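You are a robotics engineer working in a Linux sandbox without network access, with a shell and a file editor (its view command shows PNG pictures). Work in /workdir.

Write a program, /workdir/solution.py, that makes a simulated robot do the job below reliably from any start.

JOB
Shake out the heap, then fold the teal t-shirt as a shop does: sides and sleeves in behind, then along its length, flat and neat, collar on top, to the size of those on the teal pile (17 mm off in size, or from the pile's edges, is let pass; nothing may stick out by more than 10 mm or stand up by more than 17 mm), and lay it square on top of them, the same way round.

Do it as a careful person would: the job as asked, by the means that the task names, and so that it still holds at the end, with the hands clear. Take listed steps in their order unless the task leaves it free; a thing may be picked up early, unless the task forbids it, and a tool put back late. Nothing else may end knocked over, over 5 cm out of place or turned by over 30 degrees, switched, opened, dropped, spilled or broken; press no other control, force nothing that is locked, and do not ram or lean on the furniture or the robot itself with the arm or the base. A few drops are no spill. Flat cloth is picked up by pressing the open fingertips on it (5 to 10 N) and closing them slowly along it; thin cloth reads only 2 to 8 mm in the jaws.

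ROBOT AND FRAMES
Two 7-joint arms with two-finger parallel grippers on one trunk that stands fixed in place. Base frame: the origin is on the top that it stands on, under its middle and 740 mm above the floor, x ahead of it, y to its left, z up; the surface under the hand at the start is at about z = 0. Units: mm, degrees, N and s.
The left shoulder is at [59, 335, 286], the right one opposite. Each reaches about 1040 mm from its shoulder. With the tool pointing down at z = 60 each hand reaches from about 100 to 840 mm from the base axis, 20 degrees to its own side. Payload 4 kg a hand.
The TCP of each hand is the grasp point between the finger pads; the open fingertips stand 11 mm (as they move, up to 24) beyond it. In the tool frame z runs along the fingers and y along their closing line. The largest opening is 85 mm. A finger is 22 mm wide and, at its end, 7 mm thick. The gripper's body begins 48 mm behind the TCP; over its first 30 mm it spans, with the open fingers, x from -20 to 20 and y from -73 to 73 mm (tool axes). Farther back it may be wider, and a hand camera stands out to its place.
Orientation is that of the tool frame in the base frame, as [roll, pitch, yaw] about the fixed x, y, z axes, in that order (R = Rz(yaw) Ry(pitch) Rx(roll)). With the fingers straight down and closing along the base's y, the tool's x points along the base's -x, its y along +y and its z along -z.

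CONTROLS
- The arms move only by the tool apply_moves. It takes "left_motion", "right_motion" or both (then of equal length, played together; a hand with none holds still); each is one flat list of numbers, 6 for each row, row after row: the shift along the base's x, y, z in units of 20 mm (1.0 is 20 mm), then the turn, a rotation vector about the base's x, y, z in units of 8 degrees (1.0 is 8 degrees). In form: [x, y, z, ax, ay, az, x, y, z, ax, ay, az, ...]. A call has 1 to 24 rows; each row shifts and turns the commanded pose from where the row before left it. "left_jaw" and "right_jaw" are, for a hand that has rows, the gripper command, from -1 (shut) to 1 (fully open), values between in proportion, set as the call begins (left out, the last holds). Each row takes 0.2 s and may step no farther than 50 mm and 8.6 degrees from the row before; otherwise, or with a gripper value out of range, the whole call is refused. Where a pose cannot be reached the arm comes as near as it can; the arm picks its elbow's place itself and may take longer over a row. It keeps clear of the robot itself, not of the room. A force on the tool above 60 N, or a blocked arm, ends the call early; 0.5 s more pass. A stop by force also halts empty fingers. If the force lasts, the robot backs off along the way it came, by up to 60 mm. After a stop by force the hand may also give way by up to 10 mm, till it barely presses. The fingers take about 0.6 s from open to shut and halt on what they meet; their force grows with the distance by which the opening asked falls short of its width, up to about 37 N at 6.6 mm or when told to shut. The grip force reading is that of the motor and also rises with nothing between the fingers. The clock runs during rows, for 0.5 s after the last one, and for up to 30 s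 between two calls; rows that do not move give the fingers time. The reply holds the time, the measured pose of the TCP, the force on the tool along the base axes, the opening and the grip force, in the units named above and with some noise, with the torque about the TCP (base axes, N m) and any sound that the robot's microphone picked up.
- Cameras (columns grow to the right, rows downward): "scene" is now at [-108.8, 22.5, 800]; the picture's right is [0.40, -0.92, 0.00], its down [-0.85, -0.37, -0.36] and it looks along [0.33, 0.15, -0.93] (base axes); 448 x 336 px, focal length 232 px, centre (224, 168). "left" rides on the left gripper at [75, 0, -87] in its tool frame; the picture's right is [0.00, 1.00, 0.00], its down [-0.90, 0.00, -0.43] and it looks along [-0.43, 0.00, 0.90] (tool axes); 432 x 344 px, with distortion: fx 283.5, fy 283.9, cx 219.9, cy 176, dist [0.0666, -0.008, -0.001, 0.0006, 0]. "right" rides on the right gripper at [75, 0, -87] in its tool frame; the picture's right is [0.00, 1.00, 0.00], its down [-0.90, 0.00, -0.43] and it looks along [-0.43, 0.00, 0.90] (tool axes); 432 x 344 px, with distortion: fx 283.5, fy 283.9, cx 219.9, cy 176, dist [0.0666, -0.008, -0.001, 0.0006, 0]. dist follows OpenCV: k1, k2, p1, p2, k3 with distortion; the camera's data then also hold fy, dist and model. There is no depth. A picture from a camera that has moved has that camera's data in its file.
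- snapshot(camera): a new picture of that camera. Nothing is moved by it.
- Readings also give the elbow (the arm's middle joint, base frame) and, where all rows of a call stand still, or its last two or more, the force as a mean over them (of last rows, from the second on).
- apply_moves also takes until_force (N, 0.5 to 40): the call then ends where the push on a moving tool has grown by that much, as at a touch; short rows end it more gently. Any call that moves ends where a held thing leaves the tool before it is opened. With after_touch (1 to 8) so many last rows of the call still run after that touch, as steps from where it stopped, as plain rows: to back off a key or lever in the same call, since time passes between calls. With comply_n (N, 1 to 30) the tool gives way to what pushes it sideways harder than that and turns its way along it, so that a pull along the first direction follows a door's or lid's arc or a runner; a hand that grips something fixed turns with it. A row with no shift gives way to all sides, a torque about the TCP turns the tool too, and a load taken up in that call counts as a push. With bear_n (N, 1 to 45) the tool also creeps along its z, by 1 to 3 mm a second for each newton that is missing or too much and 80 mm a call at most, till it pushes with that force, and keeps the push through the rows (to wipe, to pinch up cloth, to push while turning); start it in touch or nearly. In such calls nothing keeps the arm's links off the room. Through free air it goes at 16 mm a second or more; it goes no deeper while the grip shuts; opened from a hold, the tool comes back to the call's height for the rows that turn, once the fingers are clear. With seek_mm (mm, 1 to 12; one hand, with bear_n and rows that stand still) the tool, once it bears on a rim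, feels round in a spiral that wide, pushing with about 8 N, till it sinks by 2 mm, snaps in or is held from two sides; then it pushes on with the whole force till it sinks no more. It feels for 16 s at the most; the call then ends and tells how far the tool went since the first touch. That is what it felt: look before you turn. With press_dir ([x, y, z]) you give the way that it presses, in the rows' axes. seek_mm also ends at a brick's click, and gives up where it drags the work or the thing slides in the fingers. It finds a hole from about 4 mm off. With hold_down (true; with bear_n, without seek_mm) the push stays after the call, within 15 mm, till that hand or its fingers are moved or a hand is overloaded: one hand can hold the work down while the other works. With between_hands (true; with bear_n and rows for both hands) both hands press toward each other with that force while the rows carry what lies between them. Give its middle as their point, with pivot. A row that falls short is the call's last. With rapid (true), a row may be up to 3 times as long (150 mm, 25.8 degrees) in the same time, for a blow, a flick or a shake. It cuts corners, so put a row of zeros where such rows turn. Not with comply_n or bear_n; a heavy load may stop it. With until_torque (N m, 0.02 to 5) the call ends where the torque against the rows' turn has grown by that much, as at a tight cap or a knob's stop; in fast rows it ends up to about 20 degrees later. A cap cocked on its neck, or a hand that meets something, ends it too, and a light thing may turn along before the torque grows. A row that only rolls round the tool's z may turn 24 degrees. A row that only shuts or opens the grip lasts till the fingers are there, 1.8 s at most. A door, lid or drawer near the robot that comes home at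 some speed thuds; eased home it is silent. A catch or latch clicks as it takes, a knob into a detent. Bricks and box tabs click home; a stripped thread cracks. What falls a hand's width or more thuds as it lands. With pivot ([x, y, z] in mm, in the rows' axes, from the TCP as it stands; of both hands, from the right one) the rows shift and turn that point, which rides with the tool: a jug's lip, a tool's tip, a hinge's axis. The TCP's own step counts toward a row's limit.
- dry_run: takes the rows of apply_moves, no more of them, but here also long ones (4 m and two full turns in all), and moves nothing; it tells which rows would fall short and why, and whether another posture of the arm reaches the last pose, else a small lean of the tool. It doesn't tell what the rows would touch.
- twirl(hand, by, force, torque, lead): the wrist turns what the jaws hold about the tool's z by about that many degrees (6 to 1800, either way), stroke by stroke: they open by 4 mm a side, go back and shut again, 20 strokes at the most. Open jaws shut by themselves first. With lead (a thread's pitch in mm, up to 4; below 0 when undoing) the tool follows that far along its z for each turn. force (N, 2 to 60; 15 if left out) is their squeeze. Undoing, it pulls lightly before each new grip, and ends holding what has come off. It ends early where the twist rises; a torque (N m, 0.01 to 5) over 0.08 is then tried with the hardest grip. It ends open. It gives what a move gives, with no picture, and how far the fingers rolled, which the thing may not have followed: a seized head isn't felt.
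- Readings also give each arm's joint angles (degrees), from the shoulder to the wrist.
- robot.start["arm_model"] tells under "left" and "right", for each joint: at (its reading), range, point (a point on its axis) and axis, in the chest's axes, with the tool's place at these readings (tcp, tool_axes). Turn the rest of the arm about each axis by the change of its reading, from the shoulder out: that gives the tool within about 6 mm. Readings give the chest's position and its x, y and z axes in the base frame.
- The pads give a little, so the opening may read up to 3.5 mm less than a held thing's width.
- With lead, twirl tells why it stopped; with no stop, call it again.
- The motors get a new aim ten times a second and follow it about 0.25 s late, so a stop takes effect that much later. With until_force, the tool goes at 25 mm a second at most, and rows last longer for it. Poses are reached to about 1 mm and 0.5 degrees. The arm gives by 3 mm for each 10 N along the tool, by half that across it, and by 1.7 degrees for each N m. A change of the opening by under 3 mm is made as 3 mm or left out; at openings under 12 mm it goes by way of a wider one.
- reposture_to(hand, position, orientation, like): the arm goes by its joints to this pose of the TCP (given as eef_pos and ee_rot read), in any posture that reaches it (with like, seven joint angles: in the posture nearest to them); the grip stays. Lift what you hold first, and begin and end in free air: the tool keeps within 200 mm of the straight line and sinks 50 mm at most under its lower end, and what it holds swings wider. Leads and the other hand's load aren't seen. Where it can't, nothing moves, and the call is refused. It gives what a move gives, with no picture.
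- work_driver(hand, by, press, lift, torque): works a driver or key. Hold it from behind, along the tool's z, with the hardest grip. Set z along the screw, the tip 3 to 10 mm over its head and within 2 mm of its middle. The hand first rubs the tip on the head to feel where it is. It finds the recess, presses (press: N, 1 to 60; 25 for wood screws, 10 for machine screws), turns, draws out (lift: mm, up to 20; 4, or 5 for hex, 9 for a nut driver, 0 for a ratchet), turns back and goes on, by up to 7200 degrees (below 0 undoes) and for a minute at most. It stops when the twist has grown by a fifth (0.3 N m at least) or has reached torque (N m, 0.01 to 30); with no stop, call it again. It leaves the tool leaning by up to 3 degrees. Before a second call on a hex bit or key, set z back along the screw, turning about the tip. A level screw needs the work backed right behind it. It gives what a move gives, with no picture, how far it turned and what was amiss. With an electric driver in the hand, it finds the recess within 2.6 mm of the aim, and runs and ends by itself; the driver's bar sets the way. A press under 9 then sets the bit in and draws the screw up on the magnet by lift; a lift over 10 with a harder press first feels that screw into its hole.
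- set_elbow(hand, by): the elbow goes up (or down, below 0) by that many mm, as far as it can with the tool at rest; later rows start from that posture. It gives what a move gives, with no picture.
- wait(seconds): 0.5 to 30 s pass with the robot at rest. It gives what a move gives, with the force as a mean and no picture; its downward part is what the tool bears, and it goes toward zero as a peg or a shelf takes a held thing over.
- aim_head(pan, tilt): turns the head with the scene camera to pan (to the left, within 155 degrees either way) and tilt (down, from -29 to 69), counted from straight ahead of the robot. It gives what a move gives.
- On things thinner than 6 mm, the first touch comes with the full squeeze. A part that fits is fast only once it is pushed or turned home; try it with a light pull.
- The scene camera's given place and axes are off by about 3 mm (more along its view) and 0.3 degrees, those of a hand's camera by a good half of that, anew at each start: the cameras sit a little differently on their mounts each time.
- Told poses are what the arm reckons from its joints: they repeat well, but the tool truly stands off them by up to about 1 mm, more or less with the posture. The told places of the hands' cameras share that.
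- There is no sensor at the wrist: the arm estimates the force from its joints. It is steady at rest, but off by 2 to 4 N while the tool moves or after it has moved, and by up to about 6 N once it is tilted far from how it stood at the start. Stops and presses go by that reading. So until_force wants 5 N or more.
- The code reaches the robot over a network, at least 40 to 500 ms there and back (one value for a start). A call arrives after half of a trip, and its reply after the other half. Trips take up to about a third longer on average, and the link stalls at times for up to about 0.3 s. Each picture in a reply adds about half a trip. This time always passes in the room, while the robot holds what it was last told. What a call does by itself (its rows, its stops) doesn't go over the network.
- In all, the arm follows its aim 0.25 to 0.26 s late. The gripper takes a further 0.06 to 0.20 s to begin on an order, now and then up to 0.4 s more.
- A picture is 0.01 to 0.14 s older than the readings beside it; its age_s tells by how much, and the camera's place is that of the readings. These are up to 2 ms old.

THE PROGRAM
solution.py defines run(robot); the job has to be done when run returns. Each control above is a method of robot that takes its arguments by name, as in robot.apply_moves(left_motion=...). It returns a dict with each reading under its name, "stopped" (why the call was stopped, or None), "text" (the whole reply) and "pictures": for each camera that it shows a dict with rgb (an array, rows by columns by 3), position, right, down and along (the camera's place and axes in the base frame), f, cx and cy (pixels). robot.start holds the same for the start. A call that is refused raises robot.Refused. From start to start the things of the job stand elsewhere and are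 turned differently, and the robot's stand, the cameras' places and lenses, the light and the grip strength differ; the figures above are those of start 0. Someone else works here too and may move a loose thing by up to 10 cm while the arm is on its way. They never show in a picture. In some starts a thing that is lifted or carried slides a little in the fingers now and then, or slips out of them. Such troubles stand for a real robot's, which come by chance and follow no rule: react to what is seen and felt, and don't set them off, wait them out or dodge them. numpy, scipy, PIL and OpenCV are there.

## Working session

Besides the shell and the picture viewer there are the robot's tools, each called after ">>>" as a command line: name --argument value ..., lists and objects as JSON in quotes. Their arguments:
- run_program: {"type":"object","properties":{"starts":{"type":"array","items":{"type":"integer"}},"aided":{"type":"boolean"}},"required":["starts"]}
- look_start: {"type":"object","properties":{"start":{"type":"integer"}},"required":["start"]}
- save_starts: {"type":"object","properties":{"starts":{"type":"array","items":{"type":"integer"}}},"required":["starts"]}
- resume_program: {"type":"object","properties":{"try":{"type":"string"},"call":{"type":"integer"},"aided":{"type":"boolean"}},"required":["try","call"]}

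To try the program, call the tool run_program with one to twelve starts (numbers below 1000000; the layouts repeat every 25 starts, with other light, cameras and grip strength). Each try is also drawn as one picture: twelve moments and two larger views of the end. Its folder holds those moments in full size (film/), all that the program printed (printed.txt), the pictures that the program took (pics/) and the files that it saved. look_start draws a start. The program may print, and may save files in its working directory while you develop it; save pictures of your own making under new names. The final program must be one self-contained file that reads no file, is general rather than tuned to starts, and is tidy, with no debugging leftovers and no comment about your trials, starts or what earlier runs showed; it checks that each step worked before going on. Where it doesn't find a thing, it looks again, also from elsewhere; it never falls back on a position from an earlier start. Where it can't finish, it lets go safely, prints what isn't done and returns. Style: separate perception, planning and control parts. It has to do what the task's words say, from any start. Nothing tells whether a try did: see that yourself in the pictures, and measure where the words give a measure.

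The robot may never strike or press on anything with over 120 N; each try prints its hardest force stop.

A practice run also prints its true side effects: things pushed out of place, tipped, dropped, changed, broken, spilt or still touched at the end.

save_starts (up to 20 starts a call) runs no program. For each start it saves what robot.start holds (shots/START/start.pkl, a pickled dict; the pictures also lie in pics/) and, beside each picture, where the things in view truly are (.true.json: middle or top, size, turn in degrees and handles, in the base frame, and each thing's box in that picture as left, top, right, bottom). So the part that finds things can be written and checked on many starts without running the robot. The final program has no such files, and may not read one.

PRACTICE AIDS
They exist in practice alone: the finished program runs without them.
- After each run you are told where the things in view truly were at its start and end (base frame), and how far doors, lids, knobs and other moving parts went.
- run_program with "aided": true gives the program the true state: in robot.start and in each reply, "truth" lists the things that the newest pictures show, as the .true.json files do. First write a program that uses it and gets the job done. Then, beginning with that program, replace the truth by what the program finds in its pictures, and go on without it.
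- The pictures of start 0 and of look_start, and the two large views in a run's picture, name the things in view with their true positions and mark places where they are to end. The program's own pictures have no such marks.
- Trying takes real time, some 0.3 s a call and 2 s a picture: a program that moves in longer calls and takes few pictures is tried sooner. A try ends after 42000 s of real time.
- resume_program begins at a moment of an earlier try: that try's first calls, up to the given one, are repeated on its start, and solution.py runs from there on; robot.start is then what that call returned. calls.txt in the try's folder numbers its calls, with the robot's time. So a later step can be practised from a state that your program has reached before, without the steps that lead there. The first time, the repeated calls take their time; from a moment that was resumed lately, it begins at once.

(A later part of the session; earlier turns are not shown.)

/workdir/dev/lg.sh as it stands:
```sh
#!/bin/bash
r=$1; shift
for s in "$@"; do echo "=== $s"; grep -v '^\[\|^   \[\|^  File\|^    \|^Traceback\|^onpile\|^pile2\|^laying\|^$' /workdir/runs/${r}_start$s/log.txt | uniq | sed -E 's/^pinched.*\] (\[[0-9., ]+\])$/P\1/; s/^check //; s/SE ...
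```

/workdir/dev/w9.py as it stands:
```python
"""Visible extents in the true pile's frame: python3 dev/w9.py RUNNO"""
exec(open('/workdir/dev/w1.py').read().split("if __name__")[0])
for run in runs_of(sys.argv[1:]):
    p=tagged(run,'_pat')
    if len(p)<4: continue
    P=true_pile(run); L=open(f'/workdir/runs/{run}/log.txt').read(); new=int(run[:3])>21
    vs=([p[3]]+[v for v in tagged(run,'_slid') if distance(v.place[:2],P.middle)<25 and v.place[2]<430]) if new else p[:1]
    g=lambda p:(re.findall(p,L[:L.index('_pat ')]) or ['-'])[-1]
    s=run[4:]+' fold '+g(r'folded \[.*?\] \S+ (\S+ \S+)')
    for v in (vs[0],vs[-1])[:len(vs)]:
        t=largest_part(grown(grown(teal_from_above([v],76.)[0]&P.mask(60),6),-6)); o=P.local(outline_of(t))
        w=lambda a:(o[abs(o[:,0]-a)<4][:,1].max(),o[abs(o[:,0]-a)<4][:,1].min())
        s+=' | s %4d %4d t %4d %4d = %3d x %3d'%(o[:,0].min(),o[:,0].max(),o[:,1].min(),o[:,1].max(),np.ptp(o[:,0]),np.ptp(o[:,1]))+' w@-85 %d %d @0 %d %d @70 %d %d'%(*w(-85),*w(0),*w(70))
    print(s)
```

```bash
cd /workdir; cat dev/src/e_job.py; cat dev/hook.py
```

```text
class Job:
    """The steps of the job, each followed by a look at what it has done."""

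    def __init__(self, robot):
        self.arms = Arms(robot)
        self.room = None
        self.line = 0.0
        self.shirt = None
        self.prints = []
        self.openings = 0
        self.misses = 0
        self.slack = 1.0
        self.undone = "the shirt is not shaken out, folded or on the pile"

    def do(self):
        views = self.survey()
        for tries_left in reversed(range(4)):
            self.slack = 1.0 if tries_left else 1.6
            try:
                self.undone = "the shirt is not spread, folded or on the pile"
                flat = self.spread(views or self.look_round())
                self.undone = "the shirt is not folded or on the pile"
                up = self.fold(flat)
                self.undone = "the folded shirt is not on the pile"
                self.stack(up)
                self.undone = "the shirt does not lie square on the pile"
                return self.finish()
            except Setback as trouble:
                if not tries_left:
                    raise
                print(f"Beginning again: {trouble}.")
                self.let_go()
                views = None

    def check(self, off, allowed, what):
        if abs(off) > allowed * self.slack:
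            raise Setback(f"{what} by {abs(off):.0f} mm")

    def insist(self, step, *arguments, look=None):
        """Does a step that begins with a pinch; after a new look if the pinch has missed."""
        self.misses = 0
        while True:
            try:
                return step(*arguments)
            except Missed:
                self.misses += 1
                if self.misses > 2:
                    raise
                (look or self.look_at_work)()

    # Looking

    def look(self, places, height, **options):
        for hand in HANDS:
            if hand not in places:
                self.arms.rest(hand)
        return self.arms.look_from(camera_poses(places, height, self.room, **options))

    def look_round(self):
        for hand in HANDS:
            self.arms.straighten(hand)
        return [view for left, right in (((380, 250), (380, -280)), ((300, 560), (330, 20)))
                for view in self.look({"left": left, "right": right}, 560)]

    def survey(self):
        views = self.look_round()
        self.room = Room(wall_distance(views) or 640.0, clutter(views), self.find_pile(views))
        self.line = work_line(self.room)
        return views

    def find_pile(self, views):
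        for place in ((170, 640), (200, 150), (450, 650), (450, -200), None):
            prints = [(distance(view.place[:2], xy), xy) for view in views for drops in view.print_drops()
                      for xy in view.at_height(drops[1:2], 50.0)]
            if prints:
                return self.measure_pile(min(prints, key=lambda found: found[0])[1], views)
            if place:
                views = self.look({"left" if place[1] > 200 else "right": place}, 520)
        raise Setback("the pile is not to be seen")

    def measure_pile(self, near, earlier):
        over = self.look({"left": near}, 440, towards=near)
        views = over + earlier
        for aside in ((130, 0), (60, 120), (60, -120)):
            views += self.look({"left": near + aside}, 440, towards=near)
            drops = raised_print(views)
            if drops is not None:
                return pile_in(over[0], drops)
        raise Setback("the pile cannot be measured")

    def look_at_pile(self):
        """Measures the pile's place anew, in case it has been moved."""
        for aside in ((0, 0), (0, 0), (90, 0), (60, 90)):
            before = self.room.pile
            view, = self.look({"left": before.middle + aside}, 440, towards=before.middle)
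            drops = print_near(view, before.middle, before.top)
            if drops is not None:
                self.room.pile = pile_in(view, drops)
                if distance(before.middle, self.room.pile.middle) < 25.0:
                    return
        raise Setback("the pile is no longer to be seen")

    def find_heap(self, views=None):
        """Looks at the shirt from several sides; tells whether it lies on the table."""
        def footprint(views):
            return loose_teal(teal_footprint([beside_pile(view, self.room.pile) for view in views])[0], self.room)

        self.shirt = footprint(views or self.look_round())
        if area_of(self.shirt) < 7000.0:
            return False
        middle = MAP_XY[self.shirt].mean(axis=0)
        hand = "right" if middle[0] < 330 and middle[1] < 330 or middle[1] < 0 else "left"
        self.shirt = footprint([view for aside in ((100, -70), (110, 90), (-30, 80), (-30, -100))
                                for view in self.look({hand: middle + aside}, 440, towards=middle)])
        return True

    def look_at_work(self, z=4.0):
        views = self.look({hand: (360.0, self.line + SIDE[hand] * 110) for hand in HANDS}, 500,
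                          yaws={hand: SIDE[hand] * 90.0 for hand in HANDS})
        teal, _ = teal_from_above([beside_pile(view, self.room.pile) for view in views], z)
        self.shirt, self.prints = loose_teal(teal, self.room), prints_in(views)
        return views

    # Taking and letting go

    def pinch(self, poses, opening, over=90.0, least=0.8):
        """Takes up cloth at these poses, in which the open fingertips would touch what it lies on."""
        arms, room = self.arms, self.room
        arms.travel(reaching({hand: shifted(p, z=over + 110.0) for hand, p in poses.items()}, room, opening), opening)
        for hand in poses:
            arms.straighten(hand)
        if not self.misses and has_moved(self.shirt, [arms.view(hand) for hand in poses]):
            raise Missed("the shirt has been moved")
        arms.travel(reaching({hand: shifted(p, z=over) for hand, p in poses.items()}, room, opening))
        empty = poses
        for _ in range(2):
            arms.press(empty)
            arms.set_jaws(empty, 0.0)
            empty = {hand: p for hand, p in empty.items() if arms.width(hand) < least}
            if not empty:
                return
            arms.set_jaws(empty, opening + 10.0, rows=2)
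        self.release(poses, opening)
        raise Missed("a pinch came up empty")

    def carry(self, wanted, **options):
        self.arms.go(ways_through(wanted, self.room), **options)
        self.arms.check_hold(wanted)

    def release(self, hands, opening, away=((0.0, 0.0, 0.0), (0.0, 0.0, 105.0))):
        """Opens the jaws and draws the fingers out of the cloth, and from there on by these shifts."""
        arms = self.arms
        arms.set_jaws(hands, opening, rows=2)
        wanted = {hand: [np.r_[along_fingers(arms.aim[hand], -43.0) + step, arms.aim[hand][3:]] for step in away] for hand in hands}
        with suppress(Setback):
            arms.go(ways_through(wanted, self.room, opening), holding=False)

    def let_go(self):
        """Puts down on the work line whatever the hands hold, and takes them away."""
        arms = self.arms
        shut = [hand for hand in HANDS if arms.jaws.get(hand) == 0.0]
        if shut:
            middle = np.mean([arms.aim[hand][:3] for hand in shut], axis=0)
            if middle[2] > 90.0 and any(map(arms.holds, shut)):
                steps = [(*middle[:2], 400.0), (500.0, self.line, 400.0), (480.0, self.line, 330.0), (270.0, self.line, 70.0)]
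                with suppress(Setback):
                    arms.go(ways_through({hand: [arms.aim[hand] + np.r_[step - middle, 0, 0, 0] for step in steps] for hand in shut},
                                         self.room))
            self.release(shut, HEAP_OPENING)
        arms.rest_both()

    def approach(self, hand, p, opening):
        """Brings one hand over this pose, with the other out of its way."""
        self.arms.rest(OTHER[hand])
        self.arms.travel(reaching({hand: shifted(p, z=150.0)}, self.room, opening), opening)
        self.arms.straighten(hand)

    def pat(self, hand, spots, closing, z, yaw=None, opening=50.0, depth=0.0):
        """Presses the open fingertips down to this height at each spot; with a depth, to where they first feel the cloth."""
        arms, poses = self.arms, []
        for spot in spots:
            poses.append(pinch_poses({hand: Pinch(spot, closing, 0.5, z=z, yaw=yaw)}, opening, self.room)[0][hand])
            yaw = poses[-1][3]
        self.approach(hand, poses[0], opening)
        lower = arms.feel(hand, poses[0], depth) if depth else 0.0
        way = [shifted(p, z=dz - lower) for p in poses for dz in (55.0, 14.0, 0.0, 0.0, 45.0)]
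        arms.go({hand: way + [shifted(way[-1], z=60.0)]}, holding=False, step=48.0)

    # Shaking out

    def spread(self, views):
        """Shakes the shirt out till it lies flat on its front, with its hem to the wall."""
        lay = self.insist(self.open_heap, Lay(), look=self.find_heap) if self.find_heap(views) else self.take_off_pile()
        for shakes in range(12):
            views = self.look_at_work()
            flat = None if self.prints else flat_in(self.shirt)
            if flat and roughness_in(views, flat) < (0.04 + 0.002 * shakes) * self.slack:
                return flat
            hem = hem_in(self.shirt, self.prints, self.room.pile, lay.hem_way)
            lay.front_up = lay.front_up or bool(hem) and front_is_up(self.prints, hem)
            by_hem = hem and (lay.times_by_hem < 2 or lay.front_up)
            lay = self.insist(self.spread_by_hem if by_hem else self.open_heap, lay)
        raise Setback("the shirt does not come to lie flat")

    def hang(self, way, ahead, z):
        """Lifts what the hands hold and brings it over a lane that runs this way."""
        lane = lane_for(self.arms.aim, self.line, way)
        top = lane.through((ahead, z))
        up = {hand: shifted(p, z=90.0) for hand, p in self.arms.aim.items()}
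        self.carry({hand: [up[hand], (up[hand] + top[hand][0]) / 2] + top[hand] for hand in HANDS})
        return lane

    def draw_taut(self, lane, ahead, z, most, ease):
        """Moves the hands apart till the cloth between them pulls; gives the lane of that width, less the ease."""
        arms = self.arms
        arms.move(ways_through(replace(lane, half=most).through((ahead, z)), self.room), step=20.0, until_force=6.0)
        arms.check_hold(HANDS)
        return replace(lane, half=distance(arms.position("left"), arms.position("right")) / 2 - ease)

    def shake(self, lane, ahead, z):
        top = ways_through(lane.through((ahead, z + 50.0)), self.room)
        self.arms.go({hand: [shifted(p, z=dz) for dz in (0, -110, -110, 0, 0, -110, -110, -50)]
                      for hand, (p,) in top.items()}, step=140.0, rapid=True)

    def open_heap(self, lay):
        """Shakes the shirt by two far ends and draws it out over the table; by one end if it does not fall open."""
        self.pinch(farthest_grips(self.shirt, self.room, lay.fresh_ends), HEAP_OPENING, over=140.0)
        lane = self.draw_taut(self.hang((1.0, 0.0), 0.0, 440.0), 0.0, 440.0, 240.0, 6.0)
        self.openings += 1
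        if lane.half < 150.0:
            hand = HANDS[self.openings % 2]
            self.release([OTHER[hand]], HEAP_OPENING, [(0.0, SIDE[OTHER[hand]] * 60.0, 0.0)])
            self.arms.rest(OTHER[hand])
            return self.shake_by_one_end(hand)
        self.shake(lane, 0.0, 440.0)
        far = self.room.wall - WORK_X - 118.0
        lane = replace(lane, half=lane.half - 15.0)
        self.carry(lane.through((far, 400), (far - 10, 330), (far - 140, 220), (far - 270, 100)), step=40)
        self.release(HANDS, HEAP_OPENING)
        return Lay(fresh_ends=(-25, 25))

    def shake_by_one_end(self, hand):
        """Lets the shirt fall open from one hand and draws it out slantwise, so that both ends can be taken."""
        here = self.arms.aim[hand]
        lane = Lane(np.array([WORK_X, self.line]), heading(-45.0 * SIDE[hand]), 0.0, {hand: here[3]})
        self.carry({hand: [shifted(here, z=max(450.0 - here[2], 0.0))] + lane.through((0.0, 550.0))[hand]})
        self.shake(lane, 0.0, 550.0)
        self.carry(lane.through((200, 520), (200, 440), (0, 270), (-220, 70)), step=40)
        self.release([hand], HEAP_OPENING)
        return Lay()

    def take_off_pile(self):
        """Takes back a shirt that has not come to lie on the pile as it should."""
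        arms, pile = self.arms, self.room.pile
        pinch = Pinch(pile.point(60.0, 55.0), pile.up, 0.2, z=pile.top + 64.0)
        start = pinch_poses({"left": pinch}, HEAP_OPENING, self.room)[0]["left"]
        self.approach("left", start, HEAP_OPENING)
        arms.feel("left", start, 52.0, force=5.0)
        arms.set_jaws(["left"], 0.0)
        if not arms.holds("left"):
            self.release(["left"], HEAP_OPENING)
            raise Setback("the shirt is neither on the table nor on the pile")
        return self.shake_by_one_end("left")

    def spread_by_hem(self, lay):
        """Shakes the shirt by the corners of its hem and draws it out flat on its front.

        If the hands would have to cross for that, it is only turned sideways, front up.
        """
        hem = hem_in(self.shirt, self.prints, self.room.pile, lay.hem_way)
        if not hem:
            return replace(lay, hem_way=None)
        sideways = (-1 if lay.front_up else 1) * hem.out[0] < -0.4
        self.pinch(pinch_poses(hem_pinches(hem, lay.front_up != sideways), 28.0, self.room)[0], 28.0)
        if sideways:
            left_is_nearer = self.arms.aim["left"][0] < self.arms.aim["right"][0]
            lane = self.hang((0.0, 1.0 if left_is_nearer else -1.0), -60.0, 480.0)
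            self.carry(lane.through((-140, 425), (-10, 230), (125, 55), (145, 32)), step=40)
        else:
            lane = self.hang((1.0, 0.0), -50.0, 530.0)
            lane = self.draw_taut(lane, -50.0, 530.0, lane.half + 30.0, 3.0)
            self.shake(lane, -50.0, 530.0)
            far = self.room.wall - WORK_X - 92.0
            self.carry(lane.through((-130, 495), (-205, 462), (-220, 425), (-130, 335), (20, 180), (far - 30, 55), (far, 32)), step=40)
        self.release(HANDS, 36.0)
        return Lay((bearing(lane.way) + 90.0,), lane.way, lay.times_by_hem + 1, sideways)

    # Folding

    def fold(self, flat):
        """Folds both sides in and then the hem up; tells which way the collar points."""
        pile = self.room.pile
        wanted = side_crease(pile)
        first = side_of("left", flat.up)

        self.insist(self.fold_side, flat, "left", wanted - 4.0)
        self.look_at_work(5.0)
        flat = flat.followed(self.shirt, -first)
        over = flat.edge_line(first, 30.0, flat.length - 70.0) - wanted
        self.check(over(flat.length / 2), 22.0, "the first side's crease is off")

        self.insist(self.fold_side, flat, "right", lambda s: wanted(s) - 2.0 - np.clip(over(s), -8.0, 8.0))
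        self.look_at_work(8.0)
        strip = spread_in(self.shirt, flat.up)
        left, right = [strip.edge(side, strip.length - 210.0, strip.length - 55.0)[:, 1] for side in (1, -1)]
        self.check((left - right).max() - pile.width - 5.0, 15.0, "the width is off")
        for hand in HANDS:
            spots = [(s, wanted(s) - 10.0) for s in (42, 140, 240)] + [(335, 66), (310, 30)]
            self.pat(hand, [strip.point(s, side_of(hand, strip.up) * t) for s, t in spots], strip.up, 9.0, SIDE[hand] * 270.0)

        self.look_at_work(8.0)
        self.insist(lambda: self.turn_over(length_fold(spread_in(self.shirt, strip.up), pile.length - 9.0), 30.0))
        self.look_at_work(12.0)
        folded = folded_in(self.shirt, strip.up)
        self.check(folded.length + 2.0 - pile.length, 15.0, "the length is off")
        self.check(sticking_out(self.shirt, folded), 12.0, "a part sticks out")
        self.pat("right", [folded.point(*spot) for spot in ((55, -45), (55, 45), (15, 45), (15, -45))], left_of(folded.up), 15.0, -180.0)
        return folded.up

    def fold_side(self, flat, hand, crease):
        if self.misses:
            flat = spread_in(self.shirt, flat.up) if hand == "left" else flat.followed(self.shirt, side_of(hand, flat.up))
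        self.turn_over(side_fold(flat, hand, crease), 32.0)

    def turn_over(self, parts, opening):
        """If a hand loses the flap on the way, the other takes it back."""
        arms = self.arms
        self.pinch(pinch_poses({hand: part.pinch for hand, part in parts.items()}, opening, self.room)[0], opening)
        ways = ways_through({hand: part.way_from(arms.aim[hand]) for hand, part in parts.items()}, self.room)
        try:
            arms.go(ways, step=35)
        except Setback as trouble:
            arms.move({hand: way[arms.off(ways).argmin()::-1] for hand, way in ways.items()}, step=35)
            self.release(parts, opening)
            raise Missed(trouble)
        self.release(parts, 26.0)

    # Stacking

    def stack(self, up):
        self.look_at_pile()
        self.look_at_work(12.0)
        self.insist(self.lay_on_pile, up)

    def lay_on_pile(self, up):
        """Takes the folded shirt, which lies on its front, by its foot and turns it over on to the pile."""
        arms, room, folded = self.arms, self.room, folded_in(self.shirt, up)
        grips, _ = pinch_poses(foot_pinches(folded, self.shirt, 12.0 + 4.0 * self.misses), 50.0, room)
        bites = {hand: folded.local(along_fingers(p, BITE)[:2]) * [1, -1] + [16.0, 0.0] for hand, p in grips.items()}
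        laying = laying_ways(room.pile, folded.length, bites, room)
        lifting = {hand: [shifted(p, along * folded.up, z) for along, z in ((20, 55), (60, 120), (130, 200), (130, 295))]
                   for hand, p in grips.items()}
        lifting = ways_through(lifting, room)
        across = ways_through(swing({hand: lifting[hand][-1] for hand in HANDS}, {hand: laying[hand][0] for hand in HANDS}), room)

        self.pinch(grips, 50.0, least=3.5)
        arms.go({hand: lifting[hand] + across[hand] + laying[hand][:1] for hand in HANDS}, step=40)
        arms.check_hold(HANDS)
        arms.go({hand: way[1:] for hand, way in laying.items()}, step=25)
        arms.check_hold(HANDS)
        self.release(HANDS, 34.0, [np.r_[ahead * room.pile.up, z] for ahead, z in ((-8, 0), (20, 60), (60, 130))])
        arms.move({hand: laying[hand][:1] + across[hand][::-1] for hand in HANDS}, step=80.0, rapid=True)

    def finish(self):
        """Pats the shirt on the pile flat, squares it up and looks how it lies."""
        pile = self.room.pile
        spots = [(15, 45), (55, 45), (55, -45), (15, -45), (-35, -45), (-85, -45), (-85, 45), (-35, 45)]
        with suppress(Setback):
            self.pat("left", [pile.point(*spot) for spot in spots], left_of(pile.up), pile.top + 38.0, opening=44.0, depth=32.0)
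        views = [view for aside in ((110, -70), (200, 0), (110, 70), (0, 0))
                 for view in self.look({"left": pile.middle + aside}, 400, towards=pile.middle)]
        drops = raised_print(views)
        if drops is None or drops[:, 2].mean() < pile.top + 12.0:
            raise Setback("its print is not on top")
        view = views[-1]
        off, showing = misfit(view, pile)
        for _ in range(3):
            if abs(off) < 5.0:
                break
            self.slide(off)
            view, = self.look({"left": pile.middle}, 400, towards=pile.middle)
            off, showing = misfit(view, pile)
        self.check(sticking_out(on_pile(view, pile), pile), 21.0, "it hangs over")
        self.check(showing, 14.0, "a lower layer shows")
        self.arms.rest_both()

    def slide(self, off):
        """Presses on the shirt on the pile and slides its shoulders this far to the right."""
        arms, pile = self.arms, self.room.pile
        spot = Pinch(pile.point(30.0, 0.0), pile.up, 0.5, z=pile.top + 42.0)
        start = pinch_poses({"left": spot}, 80.0, self.room)[0]["left"]
        self.approach("left", start, 80.0)
        arms.feel("left", start, 36.0, force=6.0)
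        end = squared(arms.aim["left"], pile, off)
        arms.move({"left": [end, end]}, step=5.0)
        arms.go({"left": shifted(arms.aim["left"], z=90.0)}, holding=False)


def run(robot):
    job = Job(robot)
    try:
        job.do()
    except (Setback, robot.Refused) as trouble:
        print(f"Not done: {job.undone} ({trouble}).")
        try:
            job.let_go()
        except (Setback, robot.Refused) as trouble:
            print(f"The hands could not be taken clear ({trouble}).")
    else:
        print("Done: the shirt lies folded on the pile.")


# ---- development hooks ----
import os, sys, time, pickle, traceback
def which(): return int(os.getcwd().split('start')[-1].split('_')[0])
class DEV: n=0; shots=0; truth=[]; tee=None; log=None; pile=None; tag=''; after=''; count={}
def log(*a):
    if DEV.log is None: DEV.log=open('log.txt','a',buffering=1)
    print(*[np.round(x,1).tolist() if isinstance(x,np.ndarray) else round(float(x),2) if isinstance(x,float) else x for x in a],file=DEV.log)
_call=Arms.call
T0=time.time(); CAP=1e9
def _logged(s,name,**k):
    if time.time()-T0>CAP: raise TimeoutError('cap')
    t=time.time(); rep=_call(s,name,**k); DEV.n+=1; L=s.state
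    if rep.get('truth'):
        DEV.truth=rep['truth']
        for q in DEV.truth:
            if q['name']=='teal t-shirt': DEV.tee=q
    if name=='snapshot':
        cam=k['camera']
        pickle.dump({'pic':rep['pictures'][cam],'cam':cam,'truth':rep.get('truth'),'state':{a:v for a,v in L.items() if a not in('pictures','text')}},open(f'snap_{DEV.shots:03d}_{cam}{DEV.tag}.pkl','wb'))
        q=DEV.tee if rep.get('truth') else None
        log(f'   [{DEV.n}] snap{DEV.shots}',cam,DEV.tag,*([] if not q else [np.array(q['own_corners']+[q['neck']]).astype(int).tolist(),'top',q['top_z'],'open',q['lies_open']])); DEV.shots+=1
    elif name=='dry_run':
        if 'short' in rep['text']: log(f'   [{DEV.n}] dry',rep['text'][:170])
    else:
        f=lambda h:f"{np.round(L[h+'_eef_pos']).astype(int).tolist()} F{np.round(L[h+'_force']).astype(int).tolist()} w{L[h+'_grip_width']} q{[int(L[h+'_joint angles'][i]) for i in (0,1,2,6)]}"
        extra=[l[:200] for l in rep.get('text','').split('\n') if not l.startswith(('time','left_','right_','chest','head','left joints','right joints','pictures'))]
        log(f"[{DEV.n}] t={L['time']:.1f} r={time.time()-t:.0f} L{f('left')} | R{f('right')}",*([] if name=='apply_moves' else [name]),*(['  !',extra] if extra else []))
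    return rep
Arms.call=_logged
def spy(owner,name,before=None,after=None):
    f=getattr(owner,name) if owner else globals()[name]
    def g(*a,**k):
        if before: before(*a,**k)
        try: r=f(*a,**k)
        except Setback as e: log('SETBACK in',name,':',str(e)); raise
        if after: after(r,*a,**k)
        return r
    setattr(owner,name,g) if owner else globals().__setitem__(name,g)
def tagged(t): return lambda *a,**k: setattr(DEV,'tag',t(*a) if callable(t) else t)
def then(t): return lambda *a,**k: setattr(DEV,'after',t(*a) if callable(t) else t)
obl=lambda p:(p.middle,round(bearing(p.up),1),float(p.width),float(p.length),float(p.top))
spy(Job,'survey',None,lambda r,j:log('pile',*obl(j.room.pile),'wall',j.room.wall,'line',j.line))
spy(Job,'find_heap',tagged('_heap'))
spy(Job,'look_at_work',tagged(lambda *a:DEV.after))
spy(Job,'look_at_pile',tagged('_pile'),lambda r,j:log('pile2',*obl(j.room.pile)))
spy(Job,'pinch',tagged('_hover'),lambda r,j,poses,*a,**k:log('pinched',*poses.values(),[j.arms.width(h) for h in poses]))
spy(Job,'open_heap',lambda j,l:log('OPEN',*l.fresh_ends[:2]),then('_lay1'))
spy(Job,'spread_by_hem',lambda j,l:log('HEM',*['up']*l.front_up),then('_lay2'))
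spy(Job,'draw_taut',None,lambda r,j,lane,*a:log('span',2*lane.half,2*r.half))
spy(Job,'fold_side',None,then(lambda r,j,f,h,c:'_side1' if h=='left' else '_side2'))
spy(None,'length_fold',lambda s,l:log('strip',s.hem,bearing(s.up),s.length,s.half),then('_fold'))
spy(Job,'pat',None,lambda *a,**k:setattr(DEV,'after',{'_side2':'_sidepat','_fold':'_foldpat'}.get(DEV.after,DEV.after)))
spy(Job,'finish',tagged('_pat'))
spy(Job,'let_go',lambda j:log('LETGO'))
spy(Job,'check',lambda j,off,allowed,what:log('check',what,float(off)))
spy(None,'flat_in',None,lambda f,s:log('flat',*([f.hem,bearing(f.up),f.length,f.half] if f else ['no',area_of(s)])))
spy(None,'hem_in',None,lambda h,*a:log('hem',*([distance(h.left,h.right),bearing(h.out)] if h else ['no'])))
spy(None,'roughness_in',None,lambda r,*a:log('rough',1000*r))
spy(Job,'take_off_pile',lambda j:log('TAKEOFF'),then('_lay0'))
spy(Job,'shake_by_one_end',lambda j,h:log('BYONE',h))
spy(None,'folded_in',None,lambda o,*a:log('folded',*obl(o)))
spy(None,'pile_in',None,lambda o,*a:log('onpile',*obl(o)))
spy(None,'has_moved',None,lambda r,*a:r and log('MOVED'))
spy(None,'laying_ways',None,lambda r,p,l,b,room:log('laying',*b.values(),*[w[-1] for w in r.values()]))
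spy(None,'misfit',None,lambda r,*a:log('misfit',*r))
spy(Job,'slide',None,tagged('_slid'))
spy(Job,'look_round',lambda j:j.room and setattr(DEV,'tag','_round'))
spy(Job,'turn_over')
spy(Job,'spread')
spy(Arms,'feel',None,lambda r,*a,**k:log('felt',float(r)))
_run=run
def run(robot):
    try: (main if 'main' in globals() else _run)(robot)
    except TimeoutError: log('CAP'); print('cap')
    except Exception: log(traceback.format_exc()); print('failed',traceback.format_exc()[-100:])
```

```bash
cd /workdir; dev/lg.sh 024 106 113 107 110 114 104 109; tail -40 runs/024_start100/log.txt | cut -c1-220
```

```text
=== 106
pile [132.2, 564.5] 16.4 179.5 220.0 60.26 wall 644.0 line 75.0|OPEN 0 10|P[7.3, 5.7]|span 181.68 375.2|hem 296.14 1.4|HEM|hem 296.14 1.4|P[3.9, 2.9]|span 260.14 310.1|flat [571.6, 107.2] -173.63 423.73 154.07|rough 31.5|P[3.6, 3.9]|the first side's crease is off 7.08|P[2.9, 4.7]|the width is off -7.33|strip [583.1, 106.8] -175.42 430.1 88.17|P[6.8, 3.1]|folded [269.1, 81.0] -173.2 182.0 213.5 20.0|the length is off -4.5|a part sticks out 0.72|folded [269.8, 80.3] -173.2 181.0 214.0 20.0|P[7.5, 7.5]|felt 32.0|misfit 19.33 10.0|felt 36.0|misfit 6.0 0.0|felt 36.0|misfit 6.0 0.0|felt 36.0|misfit 6.0 0.0|it hangs over 12.77|a lower layer shows 0.0|FORCED FAIL a lower layer shows|!finish : forced a lower layer shows|LETGO|TAKEOFF|felt 52.0|BYONE left|flat no 31400.0|hem no|OPEN 0 10|P[6.8, 3.9]|span 222.98 251.61|BYONE left|flat no 39780.0|hem no|OPEN 0 10|!pinch : a pinch came up empty|!open_heap : a pinch came up empty|OPEN 0 10|P[7.5, 3.6]|span 252.67 259.4|BYONE right|hem no|OPEN 0 10|P[4.7, 4.7]|CAP
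=== 113
pile [125.7, 546.1] 19.9 176.0 215.0 60.24 wall 650.0 line 75.0|OPEN 0 10|P[5.6, 4.8]|span 184.95 363.9|hem 293.65 4.41|HEM|hem 293.65 4.41|P[4.0, 3.2]|span 257.65 290.9|flat [576.3, 65.0] 176.62 422.02 159.32|rough 19.2|P[4.0, 4.0]|the first side's crease is off 8.19|P[3.6, 2.9]|the width is off -2.66|strip [592.8, 73.3] 177.94 430.98 81.09|P[4.4, 4.4]|folded [271.3, 91.3] 176.0 177.0 212.0 20.0|the length is off -1.0|a part sticks out 3.82|folded [271.7, 91.2] 176.0 176.0 213.5 20.0|P[8.1, 7.2]|felt 32.0|misfit 5.5 3.0|felt 36.0|misfit 2.5 0.0|it hangs over 12.37|a lower layer shows 0.0|FORCED FAIL a lower layer shows|!finish : forced a lower layer shows|LETGO|TAKEOFF|felt 52.0|BYONE left|flat no 57272.0|hem no|OPEN 0 10|P[6.8, 4.4]|span 378.42 417.53|flat no 70840.0|hem no|OPEN -25 25|P[6.8, 4.0]|span 323.03 338.6|flat no 55584.0|hem no|OPEN -25 25|P[7.2, 4.0]|span 340.08 387.1|flat no 50100.0|hem no|OPEN -25 25|P[3.6, 5.6]|span 246.22 410.9|flat no 53448.0|hem no|OPEN -25 25|P[3.2, 4.4]|span 272.93 326.11|hem no|OPEN -25 25|P[6.0, 6.0]|span 338.47 380.7|hem 308.87 -6.27|HEM|hem 308.87 -6.27|P[3.6, 2.9]|span 272.87 304.21|flat [572.0, 73.0] 180.0 415.28 157.0|rough 21.16|P[4.4, 4.4]|the first side's crease is off 1.71|P[3.6, 4.8]|CAP
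=== 107
pile [234.9, 166.7] -10.8 180.0 219.0 59.42 wall 648.0 line -180.0|OPEN 0 10|P[5.7, 4.8]|span 181.13 357.6|hem 282.27 3.35|HEM|hem 282.27 3.35|P[3.6, 3.1]|span 246.27 270.6|flat [581.6, -185.0] 178.73 428.62 159.08|rough 21.84|P[4.4, 4.0]|the first side's crease is off -14.46|P[4.0, 2.7]|the width is off -8.66|strip [594.0, -195.5] -177.83 432.48 87.26|P[2.7, 3.6]|folded [273.9, -204.0] 175.3 186.0 215.0 20.0|the length is off -2.0|a part sticks out 2.3|folded [272.2, -204.5] 175.3 186.0 217.0 20.0|P[6.7, 8.4]|felt 28.0|misfit -0.67 7.0|it hangs over 16.23|a lower layer shows 7.0|FORCED FAIL a lower layer shows|!finish : forced a lower layer shows|LETGO|TAKEOFF|felt 52.0|BYONE left|flat no 58724.0|hem no|OPEN 0 10|P[4.4, 4.0]|span 351.48 375.6|flat no 73860.0|hem no|OPEN -25 25|P[3.1, 5.2]|span 312.73 343.4|flat no 65888.0|hem 319.04 177.67|HEM|hem 319.04 177.67|P[4.8, 3.1]|hem no|OPEN 0.0|P[3.1, 6.3]|span 318.08 357.9|flat no 64276.0|hem 328.41 -47.76|HEM|hem 328.41 -47.76|P[2.7, 3.6]|span 295.11 348.1|flat no 78908.0|hem no|OPEN 90.0|P[3.6, 8.4]|span 310.4 346.8|hem no|OPEN -25 25|P[8.8, 8.0]|span 243.32 248.3|BYONE left|flat no 47188.0|hem no|OPEN 0 10|CAP
=== 110
pile [291.8, 277.8] -23.3 183.0 221.5 51.68 wall 648.0 line -70.0|OPEN 0 10|P[3.9, 4.8]|span 183.87 363.6|hem 277.08 3.89|HEM|hem 277.08 3.89|P[3.6, 3.9]|span 241.08 269.1|flat [576.3, -59.2] -178.34 413.84 155.1|rough 30.73|P[6.4, 2.8]|the first side's crease is off 11.62|P[4.8, 3.1]|the width is off 13.94|strip [586.0, -51.8] -178.72 421.12 93.44|P[3.6, 3.9]|folded [285.6, -60.5] -177.3 200.0 225.0 20.0|the length is off 5.5|a part sticks out 3.99|folded [285.3, -61.1] -177.3 200.0 224.5 20.0|P[8.1, 8.1]|felt 24.0|misfit -1.5 0.0|it hangs over 10.67|a lower layer shows 0.0|FORCED FAIL a lower layer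 shows|!finish : forced a lower layer shows|LETGO|TAKEOFF|felt 44.0|BYONE left|flat no 48172.0|hem no|OPEN 0 10|P[7.6, 5.9]|span 314.65 320.4|flat no 54072.0|hem no|OPEN -25 25|P[7.6, 6.4]|span 287.22 330.3|flat no 77520.0|hem 336.64 178.62|HEM|hem 336.64 178.62|P[3.6, 5.3]|hem no|OPEN 0.0|P[2.5, 7.3]|span 326.9 363.01|hem no|OPEN -25 25|P[3.1, 3.9]|span 341.97 387.1|hem 291.83 -1.34|HEM|hem 291.83 -1.34|P[3.6, 3.1]|span 255.83 292.8|flat [574.3, -80.0] -178.75 423.32 156.06|rough 22.75|P[3.9, 2.5]|the first side's crease is off 0.04|P[3.1, 3.9]|CAP
=== 114
pile [230.0, 590.9] 31.8 181.0 221.5 51.73 wall 648.0 line 125.0|OPEN 0 10|P[6.1, 6.5]|span 182.63 369.2|hem 289.92 1.5|HEM|hem 289.92 1.5|P[3.4, 4.2]|span 253.92 295.1|flat [586.0, 147.7] -176.21 425.96 155.39|rough 22.39|P[3.4, 5.3]|the first side's crease is off 2.21|P[2.3, 6.1]|the width is off -0.87|strip [590.1, 143.2] -177.52 428.18 89.57|P[4.9, 4.2]|folded [277.0, 128.4] -172.6 184.0 212.5 20.0|the length is off -7.0|a part sticks out 3.44|folded [275.8, 127.6] -173.0 186.0 212.0 20.0|P[7.6, 7.6]|felt 24.0|misfit 0.5 0.0|it hangs over 8.39|a lower layer shows 0.0|FORCED FAIL a lower layer shows|!finish : forced a lower layer shows|LETGO|TAKEOFF|felt 52.0|BYONE left|flat no 50212.0|hem no|OPEN 0 10|P[5.3, 4.6]|span 375.2 431.3|flat no 74092.0|hem no|OPEN -25 25|P[2.7, 4.2]|span 334.01 378.3|flat no 95404.0|hem 267.58 78.06|HEM|hem 267.58 78.06|P[3.0, 3.0]|span 237.13 293.0|hem no|OPEN 90.0|P[6.8, 4.6]|span 314.65 351.3|hem 274.18 12.07|HEM|hem 274.18 12.07|P[3.0, 4.2]|span 238.18 279.3|flat [571.7, 126.6] 178.67 407.5 156.08|rough 38.38|P[2.3, 4.6]|the first side's crease is off 13.19|P[4.2, 6.5]|the width is off 19.48|!check : the width is off by 19 mm|LETGO|OPEN 0 10|P[6.5, 3.4]|CAP
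=== 104
pile [289.9, 356.6] -8.3 177.0 217.5 55.46 wall 646.0 line 0.0|OPEN 0 10|P[6.7, 5.7]|span 176.99 384.7|hem 288.76 0.98|HEM|hem 288.76 0.98|P[4.0, 3.6]|span 252.76 295.8|flat [578.7, 21.9] -177.36 415.85 156.32|rough 35.37|P[5.2, 4.8]|the first side's crease is off 6.72|P[3.1, 6.7]|the width is off 10.12|strip [587.1, 23.8] -178.71 418.59 90.39|P[4.4, 3.6]|folded [286.4, 12.7] -178.0 192.5 218.0 20.0|the length is off 2.5|a part sticks out 5.35|folded [286.0, 13.0] -177.1 192.0 216.5 20.0|P[8.0, 8.0]|felt 28.0|misfit 3.5 0.0|it hangs over 13.35|a lower layer shows 0.0|FORCED FAIL a lower layer shows|!finish : forced a lower layer shows|LETGO|TAKEOFF|felt 52.0|BYONE left|flat no 38352.0|hem no|OPEN 0 10|P[6.7, 4.8]|span 262.88 284.1|BYONE left|flat no 42872.0|hem no|OPEN 0 10|P[5.7, 3.6]|span 298.46 307.7|flat no 104676.0|hem 303.08 -11.13|HEM|hem 303.08 -11.13|P[3.1, 2.7]|span 267.08 296.71|flat [567.4, 10.7] -178.73 419.89 159.0|rough 22.44|P[4.8, 2.7]|the first side's crease is off 1.8|P[4.0, 3.1]|the width is off 14.12|strip [581.4, 10.5] -178.62 425.58 90.95|P[4.4, 4.0]|folded [275.1, 5.7] 178.9 194.0 213.5 20.0|the length is off -2.5|a part sticks out 4.58|folded [273.4, 7.2] 178.9 193.0 212.0 20.0|P[7.6, 8.4]|CAP
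=== 109
pile [238.6, 493.7] -11.6 179.0 220.5 53.64 wall 644.0 line 75.0|OPEN 0 10|P[5.1, 5.1]|span 182.74 354.9|hem 291.72 4.57|HEM|hem 291.72 4.57|P[3.9, 5.1]|span 255.72 290.6|flat [565.0, 71.1] 179.04 416.13 160.03|rough 19.88|P[4.5, 2.7]|the first side's crease is off 2.81|P[3.6, 5.1]|the width is off -9.89|strip [584.1, 74.0] 179.33 427.85 85.25|P[3.6, 3.3]|folded [272.9, 79.8] -179.4 178.0 213.0 20.0|the length is off -5.5|a part sticks out 2.44|folded [272.8, 78.7] -179.9 177.0 214.0 20.0|P[6.3, 8.1]|felt 24.0|misfit -4.5 0.0|it hangs over 7.63|a lower layer shows 0.0|FORCED FAIL a lower layer shows|!finish : forced a lower layer shows|LETGO|TAKEOFF|felt 52.0|BYONE left|flat no 37784.0|hem no|OPEN 0 10|P[6.9, 3.9]|span 267.26 383.8|flat no 62372.0|hem 256.19 -57.09|HEM|hem 256.19 -57.09|P[3.3, 3.3]|span 220.19 263.51|flat [573.8, 85.1] 177.05 419.18 150.28|rough 37.43|P[5.1, 2.7]|the first side's crease is off 11.21|P[4.5, 3.9]|the width is off 10.32|strip [580.2, 85.2] 174.13 424.3 88.8|P[2.7, 3.9]|folded [271.6, 109.5] 178.0 196.0 218.0 20.0|the length is off 0.0|a part sticks out 2.57|folded [272.2, 110.0] 178.2 196.5 218.0 20.0|P[8.1, 8.4]|felt 24.0|misfit -6.5 0.0|felt 32.0|misfit -2.5 0.0|it hangs over 16.9|a lower layer shows 0.0
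   [132] snap31 right _hover [[376, 131, 5], [328, 85, 6], [248, -218, 42], [402, -186, 5], [288, -226, 32]] top 47.0 open 0.41
[133] t=296.5 r=2 L[234, 79, 113] F[1, 0, -1] w28.5 q[55, 18, 0, -136] | R[198, -202, 116] F[2, -2, 2] w28.2 q[44, 15, -11, -165]
[134] t=298.2 r=10 L[234, 80, 33] F[-1, 2, 1] w28.5 q[54, 31, 0, -136] | R[198, -202, 34] F[1, -1, 0] w28.2 q[58, 31, 5, -163]
[135] t=300.4 r=47 L[236, 79, 30] F[2, 2, 16] w18.9 q[55, 31, 1, -136] | R[198, -202, 29] F[1, 0, 10] w28.5 q[59, 32, 6, -164]
[136] t=301.5 r=25 L[236, 78, 30] F[1, 2, 9] w28.5 q[55, 31, 0, -136] | R[198, -202, 29] F[1, 0, 10] w28.5 q[59, 32, 6, -164]
[137] t=304.7 r=77 L[236, 78, 31] F[2, -1, 10] w3.8 q[56, 31, 1, -136] | R[198, -201, 29] F[2, 0, 9] w3.2 q[62, 32, 10, -156]
pinched [234.3, 79.6, 23.3, 262.5, -0.0, -0.0] [197.1, -201.4, 25.4, -277.5, -2.0, -14.9] [3.8, 3.2]
[138] t=308.6 r=104 L[520, -10, 481] F[1, 0, -1] w3.5 q[37, 34, -6, -38] | R[241, -10, 481] F[-1, -1, -1] w2.9 q[70, 8, 12, -153]
[139] t=313.0 r=96 L[520, -215, 34] F[0, 2, 0] w3.5 q[49, 71, -6, -53] | R[241, -216, 32] F[0, -2, 2] w2.9 q[42, 30, 15, -126]
[140] t=314.7 r=39 L[520, -215, 33] F[-1, 1, -2] w36.5 q[49, 71, -6, -53] | R[241, -215, 33] F[-1, 1, 0] w35.8 q[42, 30, 15, -126]
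[141] t=316.6 r=24 L[517, -215, 181] F[2, 0, 0] w36.5 q[49, 60, -5, -53] | R[246, -214, 181] F[-1, 0, 0] w35.8 q[62, 3, 33, -151]
[142] t=321.0 r=6 L[360, 88, 396] F[0, 0, -1] w85.1 q[-19, 7, -53, 57] | R[360, -228, 396] F[0, 0, -3] w85.1 q[124, -47, 54, 24]
   [143] snap32 left _lay2 [[526, -104, 2], [562, -140, 1], [282, -236, 2], [446, 58, 8], [256, -67, 2]] top 36.0 open 0.56
   [144] snap33 right _lay2 [[526, -104, 2], [562, -140, 1], [282, -236, 2], [446, 58, 8], [256, -67, 2]] top 36.0 open 0.56
[145] t=325.6 r=5 L[360, 88, 395] F[0, 1, -1] w85.1 q[18, 3, -10, 63] | R[360, -228, 396] F[0, 0, 0] w85.1 q[124, -47, 54, 24] reposture_to
[146] t=332.1 r=20 L[360, 88, 396] F[0, 1, 0] w85.1 q[18, 3, -10, 63] | R[360, -228, 396] F[0, 2, -1] w85.1 q[8, -2, 5, 87] reposture_to
flat no 84644.0
hem 327.81 -85.01
Traceback (most recent call last):
  File "solution.py", line 1637, in run
    try: (main if 'main' in globals() else _run)(robot)
         ~~~~~~~~~~~~~~~~~~~~~~~~~~~~~~~~~~~~~~~^^^^^^^
  File "solution.py", line 1663, in main
    ok=False; job.spread(job.look_round()); log('SPREAD OK'); ok=True
              ~~~~~~~~~~^^^^^^^^^^^^^^^^^^
  File "solution.py", line 1598, in g
    try: r=f(*a,**k)
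           ~^^^^^^^^
  File "solution.py", line 1354, in spread
    lay = self.insist(self.spread_by_hem if by_hem else self.open_heap, lay)
  File "solution.py", line 1196, in insist
    return step(*arguments)
  File "solution.py", line 1597, in g
    if before: before(*a,**k)
               ~~~~~~^^^^^^^^
  File "solution.py", line 1612, in <lambda>
    spy(Job,'spread_by_hem',lambda j,l:log('HEM',*['up']*l.front_up),then('_lay2'))
                                                  ~~~~~~^~~~~~~~~~~
TypeError: can't multiply sequence by non-int of type 'numpy.bool'
```

```bash
cd /workdir; dev/lg.sh 024 100 103 102 105 108; nproc; free -g
```

```text
=== 100
pile [260.6, 286.8] 18.2 177.0 217.5 59.17 wall 646.0 line -70.0|OPEN 0 10|P[7.0, 4.5]|span 187.07 376.8|MESS [382.0, -118.0]|P[3.5]|OPEN 0 10|P[9.0, 5.8]|span 166.63 289.1|BYONE left|flat no 42900.0|hem no|OPEN 0 10|P[5.1, 6.4]|span 307.0 316.1|flat no 61036.0|hem 311.84 172.47|HEM|hem 311.84 172.47|P[3.8, 3.2]|flat no 84644.0|hem 327.81 -85.01|TypeError: can't multiply sequence by non-int of type 'numpy.bool'
=== 103
pile [264.1, 582.6] 4.8 179.0 220.0 55.07 wall 648.0 line 125.0|OPEN 0 10|P[5.9, 6.2]|span 184.88 367.1|MESS [358.0, 114.0]|P[3.1]|OPEN 0 10|P[3.9, 5.9]|span 198.87 301.0|flat no 57620.0|hem no|OPEN -25 25|P[5.1, 3.9]|span 267.79 288.1|BYONE right|flat no 50884.0|hem no|OPEN 0 10|P[5.9, 4.3]|span 402.73 406.0|flat no 69288.0|hem no|OPEN -25 25|P[5.9, 3.9]|span 331.46 356.4|flat no 62376.0|hem no|OPEN -25 25|P[6.6, 3.5]|span 336.23 379.7|flat no 51288.0|hem no|OPEN -25 25|P[5.9, 6.6]|span 330.69 360.6|flat no 59140.0|hem no|OPEN -25 25|P[6.6, 5.9]|span 305.72 308.7|flat no 45012.0|hem no|OPEN -25 25|P[6.2, 6.2]|span 358.22 373.1|flat no 61644.0|hem no|OPEN -25 25|P[5.9, 4.3]|span 306.56 319.7|flat no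 47740.0|hem no|OPEN -25 25|P[7.4, 5.9]|span 289.27 352.9|flat no 46272.0|hem no|OPEN -25 25|P[8.6, 8.6]|span 273.19 358.1|flat no 46724.0|hem no|OPEN -25 25|P[6.2, 4.3]|span 313.18 364.9|flat no 58080.0|hem no|OPEN -25 25|P[5.9, 7.0]|span 281.08 314.9|!spread : the shirt does not come to lie flat|AGAIN the shirt does not come to lie flat|LETGO|CAP
=== 102
pile [277.5, 343.6] -4.5 178.0 219.0 55.82 wall 650.0 line 0.0|OPEN 0 10|P[6.5, 4.9]|span 185.09 369.51|MESS [330.0, 134.0]|P[3.6]|OPEN 0 10|P[6.5, 4.9]|span 172.12 209.8|BYONE left|flat no 43680.0|hem no|OPEN 0 10|P[6.5, 4.3]|span 256.63 314.3|flat no 52352.0|hem no|OPEN -25 25|P[5.6, 6.8]|span 288.2 314.9|flat no 87296.0|hem no|OPEN -25 25|P[3.6, 7.9]|span 304.7 363.0|flat no 66616.0|hem 337.02 -179.06|HEM|hem 337.02 -179.06|P[4.3, 4.0]|flat no 50224.0|hem no|OPEN 180.0|P[7.9, 4.0]|span 299.28 315.2|flat no 50560.0|hem no|OPEN -25 25|P[7.2, 4.3]|span 237.06 269.21|BYONE right|hem no|OPEN 0 10|P[3.2, 5.2]|span 399.47 440.3|hem 287.87 -2.3|HEM|hem 287.87 -2.3|P[3.2, 4.0]|span 251.87 287.2|flat [582.5, 20.3] -175.27 430.63 154.98|rough 23.32|SPREAD OK|MESS [254.0, 62.0]|P[3.6]|OPEN 0 10|P[8.5, 8.5]|span 187.49 274.1|BYONE right|flat no 59684.0|hem no|OPEN 0 10|P[3.2, 4.0]|span 361.77 407.2|flat no 73928.0|hem no|OPEN -25 25|P[3.2, 7.6]|span 335.42 343.9|flat no 52180.0|hem no|OPEN -25 25|CAP
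=== 105
pile [251.4, 321.4] 5.8 178.0 219.0 51.35 wall 642.0 line -15.0|OPEN 0 10|P[6.5, 4.7]|span 183.24 380.6|MESS [288.0, -48.0]|P[6.5]|OPEN 0 10|P[6.8, 6.5]|span 175.12 278.6|BYONE left|hem no|OPEN 0 10|P[5.0, 4.3]|span 375.36 415.1|hem no|OPEN -25 25|P[4.3, 5.0]|span 393.61 410.6|hem no|OPEN -25 25|P[5.0, 6.5]|span 336.54 376.0|flat no 54820.0|hem no|OPEN -25 25|P[3.2, 7.2]|span 235.89 412.9|flat no 67260.0|hem 316.87 -25.09|HEM|hem 316.87 -25.09|P[4.7, 2.5]|span 280.87 335.6|hem no|OPEN 90.0|P[4.3, 6.5]|span 326.95 389.0|hem 304.92 -1.9|HEM|hem 304.92 -1.9|P[3.6, 2.9]|span 268.92 311.0|flat [563.8, -17.8] 178.07 415.65 159.15|rough 20.42|SPREAD OK|MESS [410.0, -92.0]|P[2.5]|OPEN 0 10|P[7.2, 5.0]|span 181.26 203.7|BYONE left|flat no 52728.0|hem no|OPEN 0 10|P[4.3, 4.0]|span 356.14 467.6|CAP
=== 108
pile [248.7, 520.2] -11.8 180.0 219.5 54.48 wall 644.0 line 75.0|OPEN 0 10|P[5.7, 7.2]|span 180.61 380.2|MESS [238.0, 220.0]|P[6.0]|OPEN 0 10|P[2.7, 10.5]|span 123.94 122.01|BYONE left|hem no|OPEN 0 10|P[8.4, 4.5]|span 321.87 342.9|flat no 50656.0|hem no|OPEN -25 25|P[5.1, 5.1]|span 248.02 284.2|BYONE left|flat no 48520.0|hem no|OPEN 0 10|P[7.2, 4.5]|span 320.1 341.6|flat no 52716.0|hem no|OPEN -25 25|P[2.7, 3.6]|span 246.95 287.1|BYONE left|flat no 58236.0|hem no|OPEN 0 10|P[4.8, 8.1]|span 402.18 433.8|hem no|OPEN -25 25|P[3.3, 6.0]|span 391.63 417.8|hem 279.01 -3.28|HEM|hem 279.01 -3.28|P[3.3, 2.7]|span 243.01 290.8|flat no 122128.0|hem 271.74 -1.07|HEM|hem 271.74 -1.07|P[3.6, 3.3]|span 235.74 287.6|flat [572.0, 65.6] -177.52 415.71 157.21|rough 19.26|SPREAD OK|MESS [488.0, -46.0]|P[3.3]|OPEN 0 10|P[3.6, 7.5]|span 169.95 342.5|flat no 67896.0|hem no|OPEN -25 25|P[7.2, 3.6]|span 314.77 328.5|hem no|OPEN -25 25|P[5.1, 5.1]|CAP
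2
               total        used        free      shared  buff/cache   available
Mem:               3           0           3           0           0           3
Swap:              0           0           0
```

```bash
cd /workdir; cat dev/w8.py; python3 dev/w9.py 024; python3 dev/w8.py 024
```

```text
"""Top views at the end, before and after each slide: python3 dev/w8.py RUNNO [starts]"""
exec(open('/workdir/dev/w1.py').read().split("if __name__")[0])
ims=[]
for run in runs_of(sys.argv[1:]):
    p=tagged(run,'_pat')
    if len(p)<4: continue
    P=true_pile(run); vs=p[3:4]+tagged(run,'_slid')
    for i,v in enumerate(vs):
        t=[t for t in v.truth or [] if t['name']=='teal t-shirt']; s=''
        if t:
            t=t[0]; f=lambda k:'%d,%d'%tuple(P.local(np.array(k[:2]))); s='z%d c %s n %s box %s hem %s slv %s'%(t['top_z'],f(t['centre']),f(t['neck']),' '.join(map(f,t['corners'])),' '.join(map(f,t['own_corners'][:2])),' '.join(map(f,t['own_corners'][2:])))
        q=[(round(x['centre'][0]),round(x['centre'][1]),round(x['yaw'])) for x in v.truth or [] if x['name']=='folded teal t-shirt' and x['centre'][2]>45]
        print(run[9:],i,s,q)
        if i in (0,len(vs)-1): ims.append(upright([v],P,1.0,80,run[9:]+' %d'%i))
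sheet(ims,int(os.environ.get('C',5)))
start104 fold 192.0 216.5 | s -122  114 t  -90  104 = 237 x 194 w@-85 93 -81 @0 96 -87 @70 101 -89
start106 fold 181.0 214.0 | s -127  115 t  -87  110 = 242 x 197 w@-85 94 -85 @0 106 -81 @70 108 -81 | s -125  111 t  -90  100 = 236 x 191 w@-85 86 -89 @0 96 -86 @70 100 -80
start107 fold 186.0 217.0 | s -117  112 t -109   91 = 230 x 200 w@-85 86 -103 @0 89 -108 @70 91 -108
start109 fold 177.0 214.0 | s -115  112 t  -92   86 = 227 x 179 w@-85 85 -86 @0 83 -90 @70 84 -91 | s -119  122 t  -95  102 = 242 x 197 w@-85 97 -95 @0 101 -93 @70 87 -93
start110 fold 200.0 224.5 | s -119  116 t -101   97 = 236 x 198 w@-85 86 -100 @0 89 -99 @70 96 -97
start113 fold 176.0 213.5 | s -124  101 t  -90   87 = 226 x 177 w@-85 77 -87 @0 85 -83 @70 87 -83 | s -125  100 t  -91   85 = 226 x 176 w@-85 77 -89 @0 84 -83 @70 85 -84
start114 fold 186.0 212.0 | s -113  111 t  -97   96 = 225 x 193 w@-85 91 -88 @0 94 -91 @70 92 -93
104 0 z92 c -12,3 n 115,1 box 109,-89 96,99 -114,91 -115,-84 hem 61,45 61,-23 slv 2,-28 0,9 [(293, 353, -99)]
106 0 z94 c -20,6 n 97,20 box -106,-86 106,-58 77,106 -121,84 hem 75,61 67,-25 slv -11,-42 -17,27 [(135, 564, -75)]
106 1 z96 c -20,-1 n 95,5 box -112,-88 102,-73 74,99 -117,81 hem 76,50 65,-39 slv -14,-55 -16,19 [(135, 564, -75)]
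106 2 z97 c -20,-2 n 95,4 box -112,-88 102,-74 75,98 -117,81 hem 76,49 65,-39 slv -14,-55 -15,21 [(135, 564, -75)]
106 3 z96 c -20,-2 n 96,4 box -113,-89 102,-74 75,98 -117,81 hem 76,49 65,-39 slv -14,-55 -16,20 [(135, 564, -75)]
107 0 z93 c -13,-4 n 102,19 box 76,-104 97,88 -108,85 -116,-87 hem 92,27 75,-97 slv 15,-77 6,39 [(237, 169, -101)]
109 0 z95 c -8,-2 n 113,-7 box 107,-88 93,88 -102,83 -107,-86 hem 74,43 81,-35 slv 3,-50 15,24 [(241, 493, -102)]
109 1 z91 c -11,1 n 113,-30 box 104,-95 102,86 -117,86 -97,-95 hem 50,60 86,-38 slv 0,-51 24,16 [(241, 493, -102)]
110 0 z96 c -10,-4 n 116,4 box 108,-89 96,98 -110,85 -110,-93 hem 56,38 45,-30 slv 34,-68 55,33 [(294, 278, -114)]
113 0 z96 c -21,-1 n 93,-4 box -116,-87 110,-57 77,91 -115,74 hem 77,26 71,-12 slv -5,-39 -16,25 [(125, 548, -71)]
113 1 z95 c -22,-2 n 90,-9 box -118,-87 109,-59 77,88 -115,74 hem 77,26 71,-13 slv -5,-41 -16,25 [(125, 548, -71)]
114 0 z91 c -12,1 n 106,8 box -112,-88 99,-88 96,86 -108,90 hem 80,49 73,-39 slv 11,-54 -4,50 [(230, 592, -59)]
```

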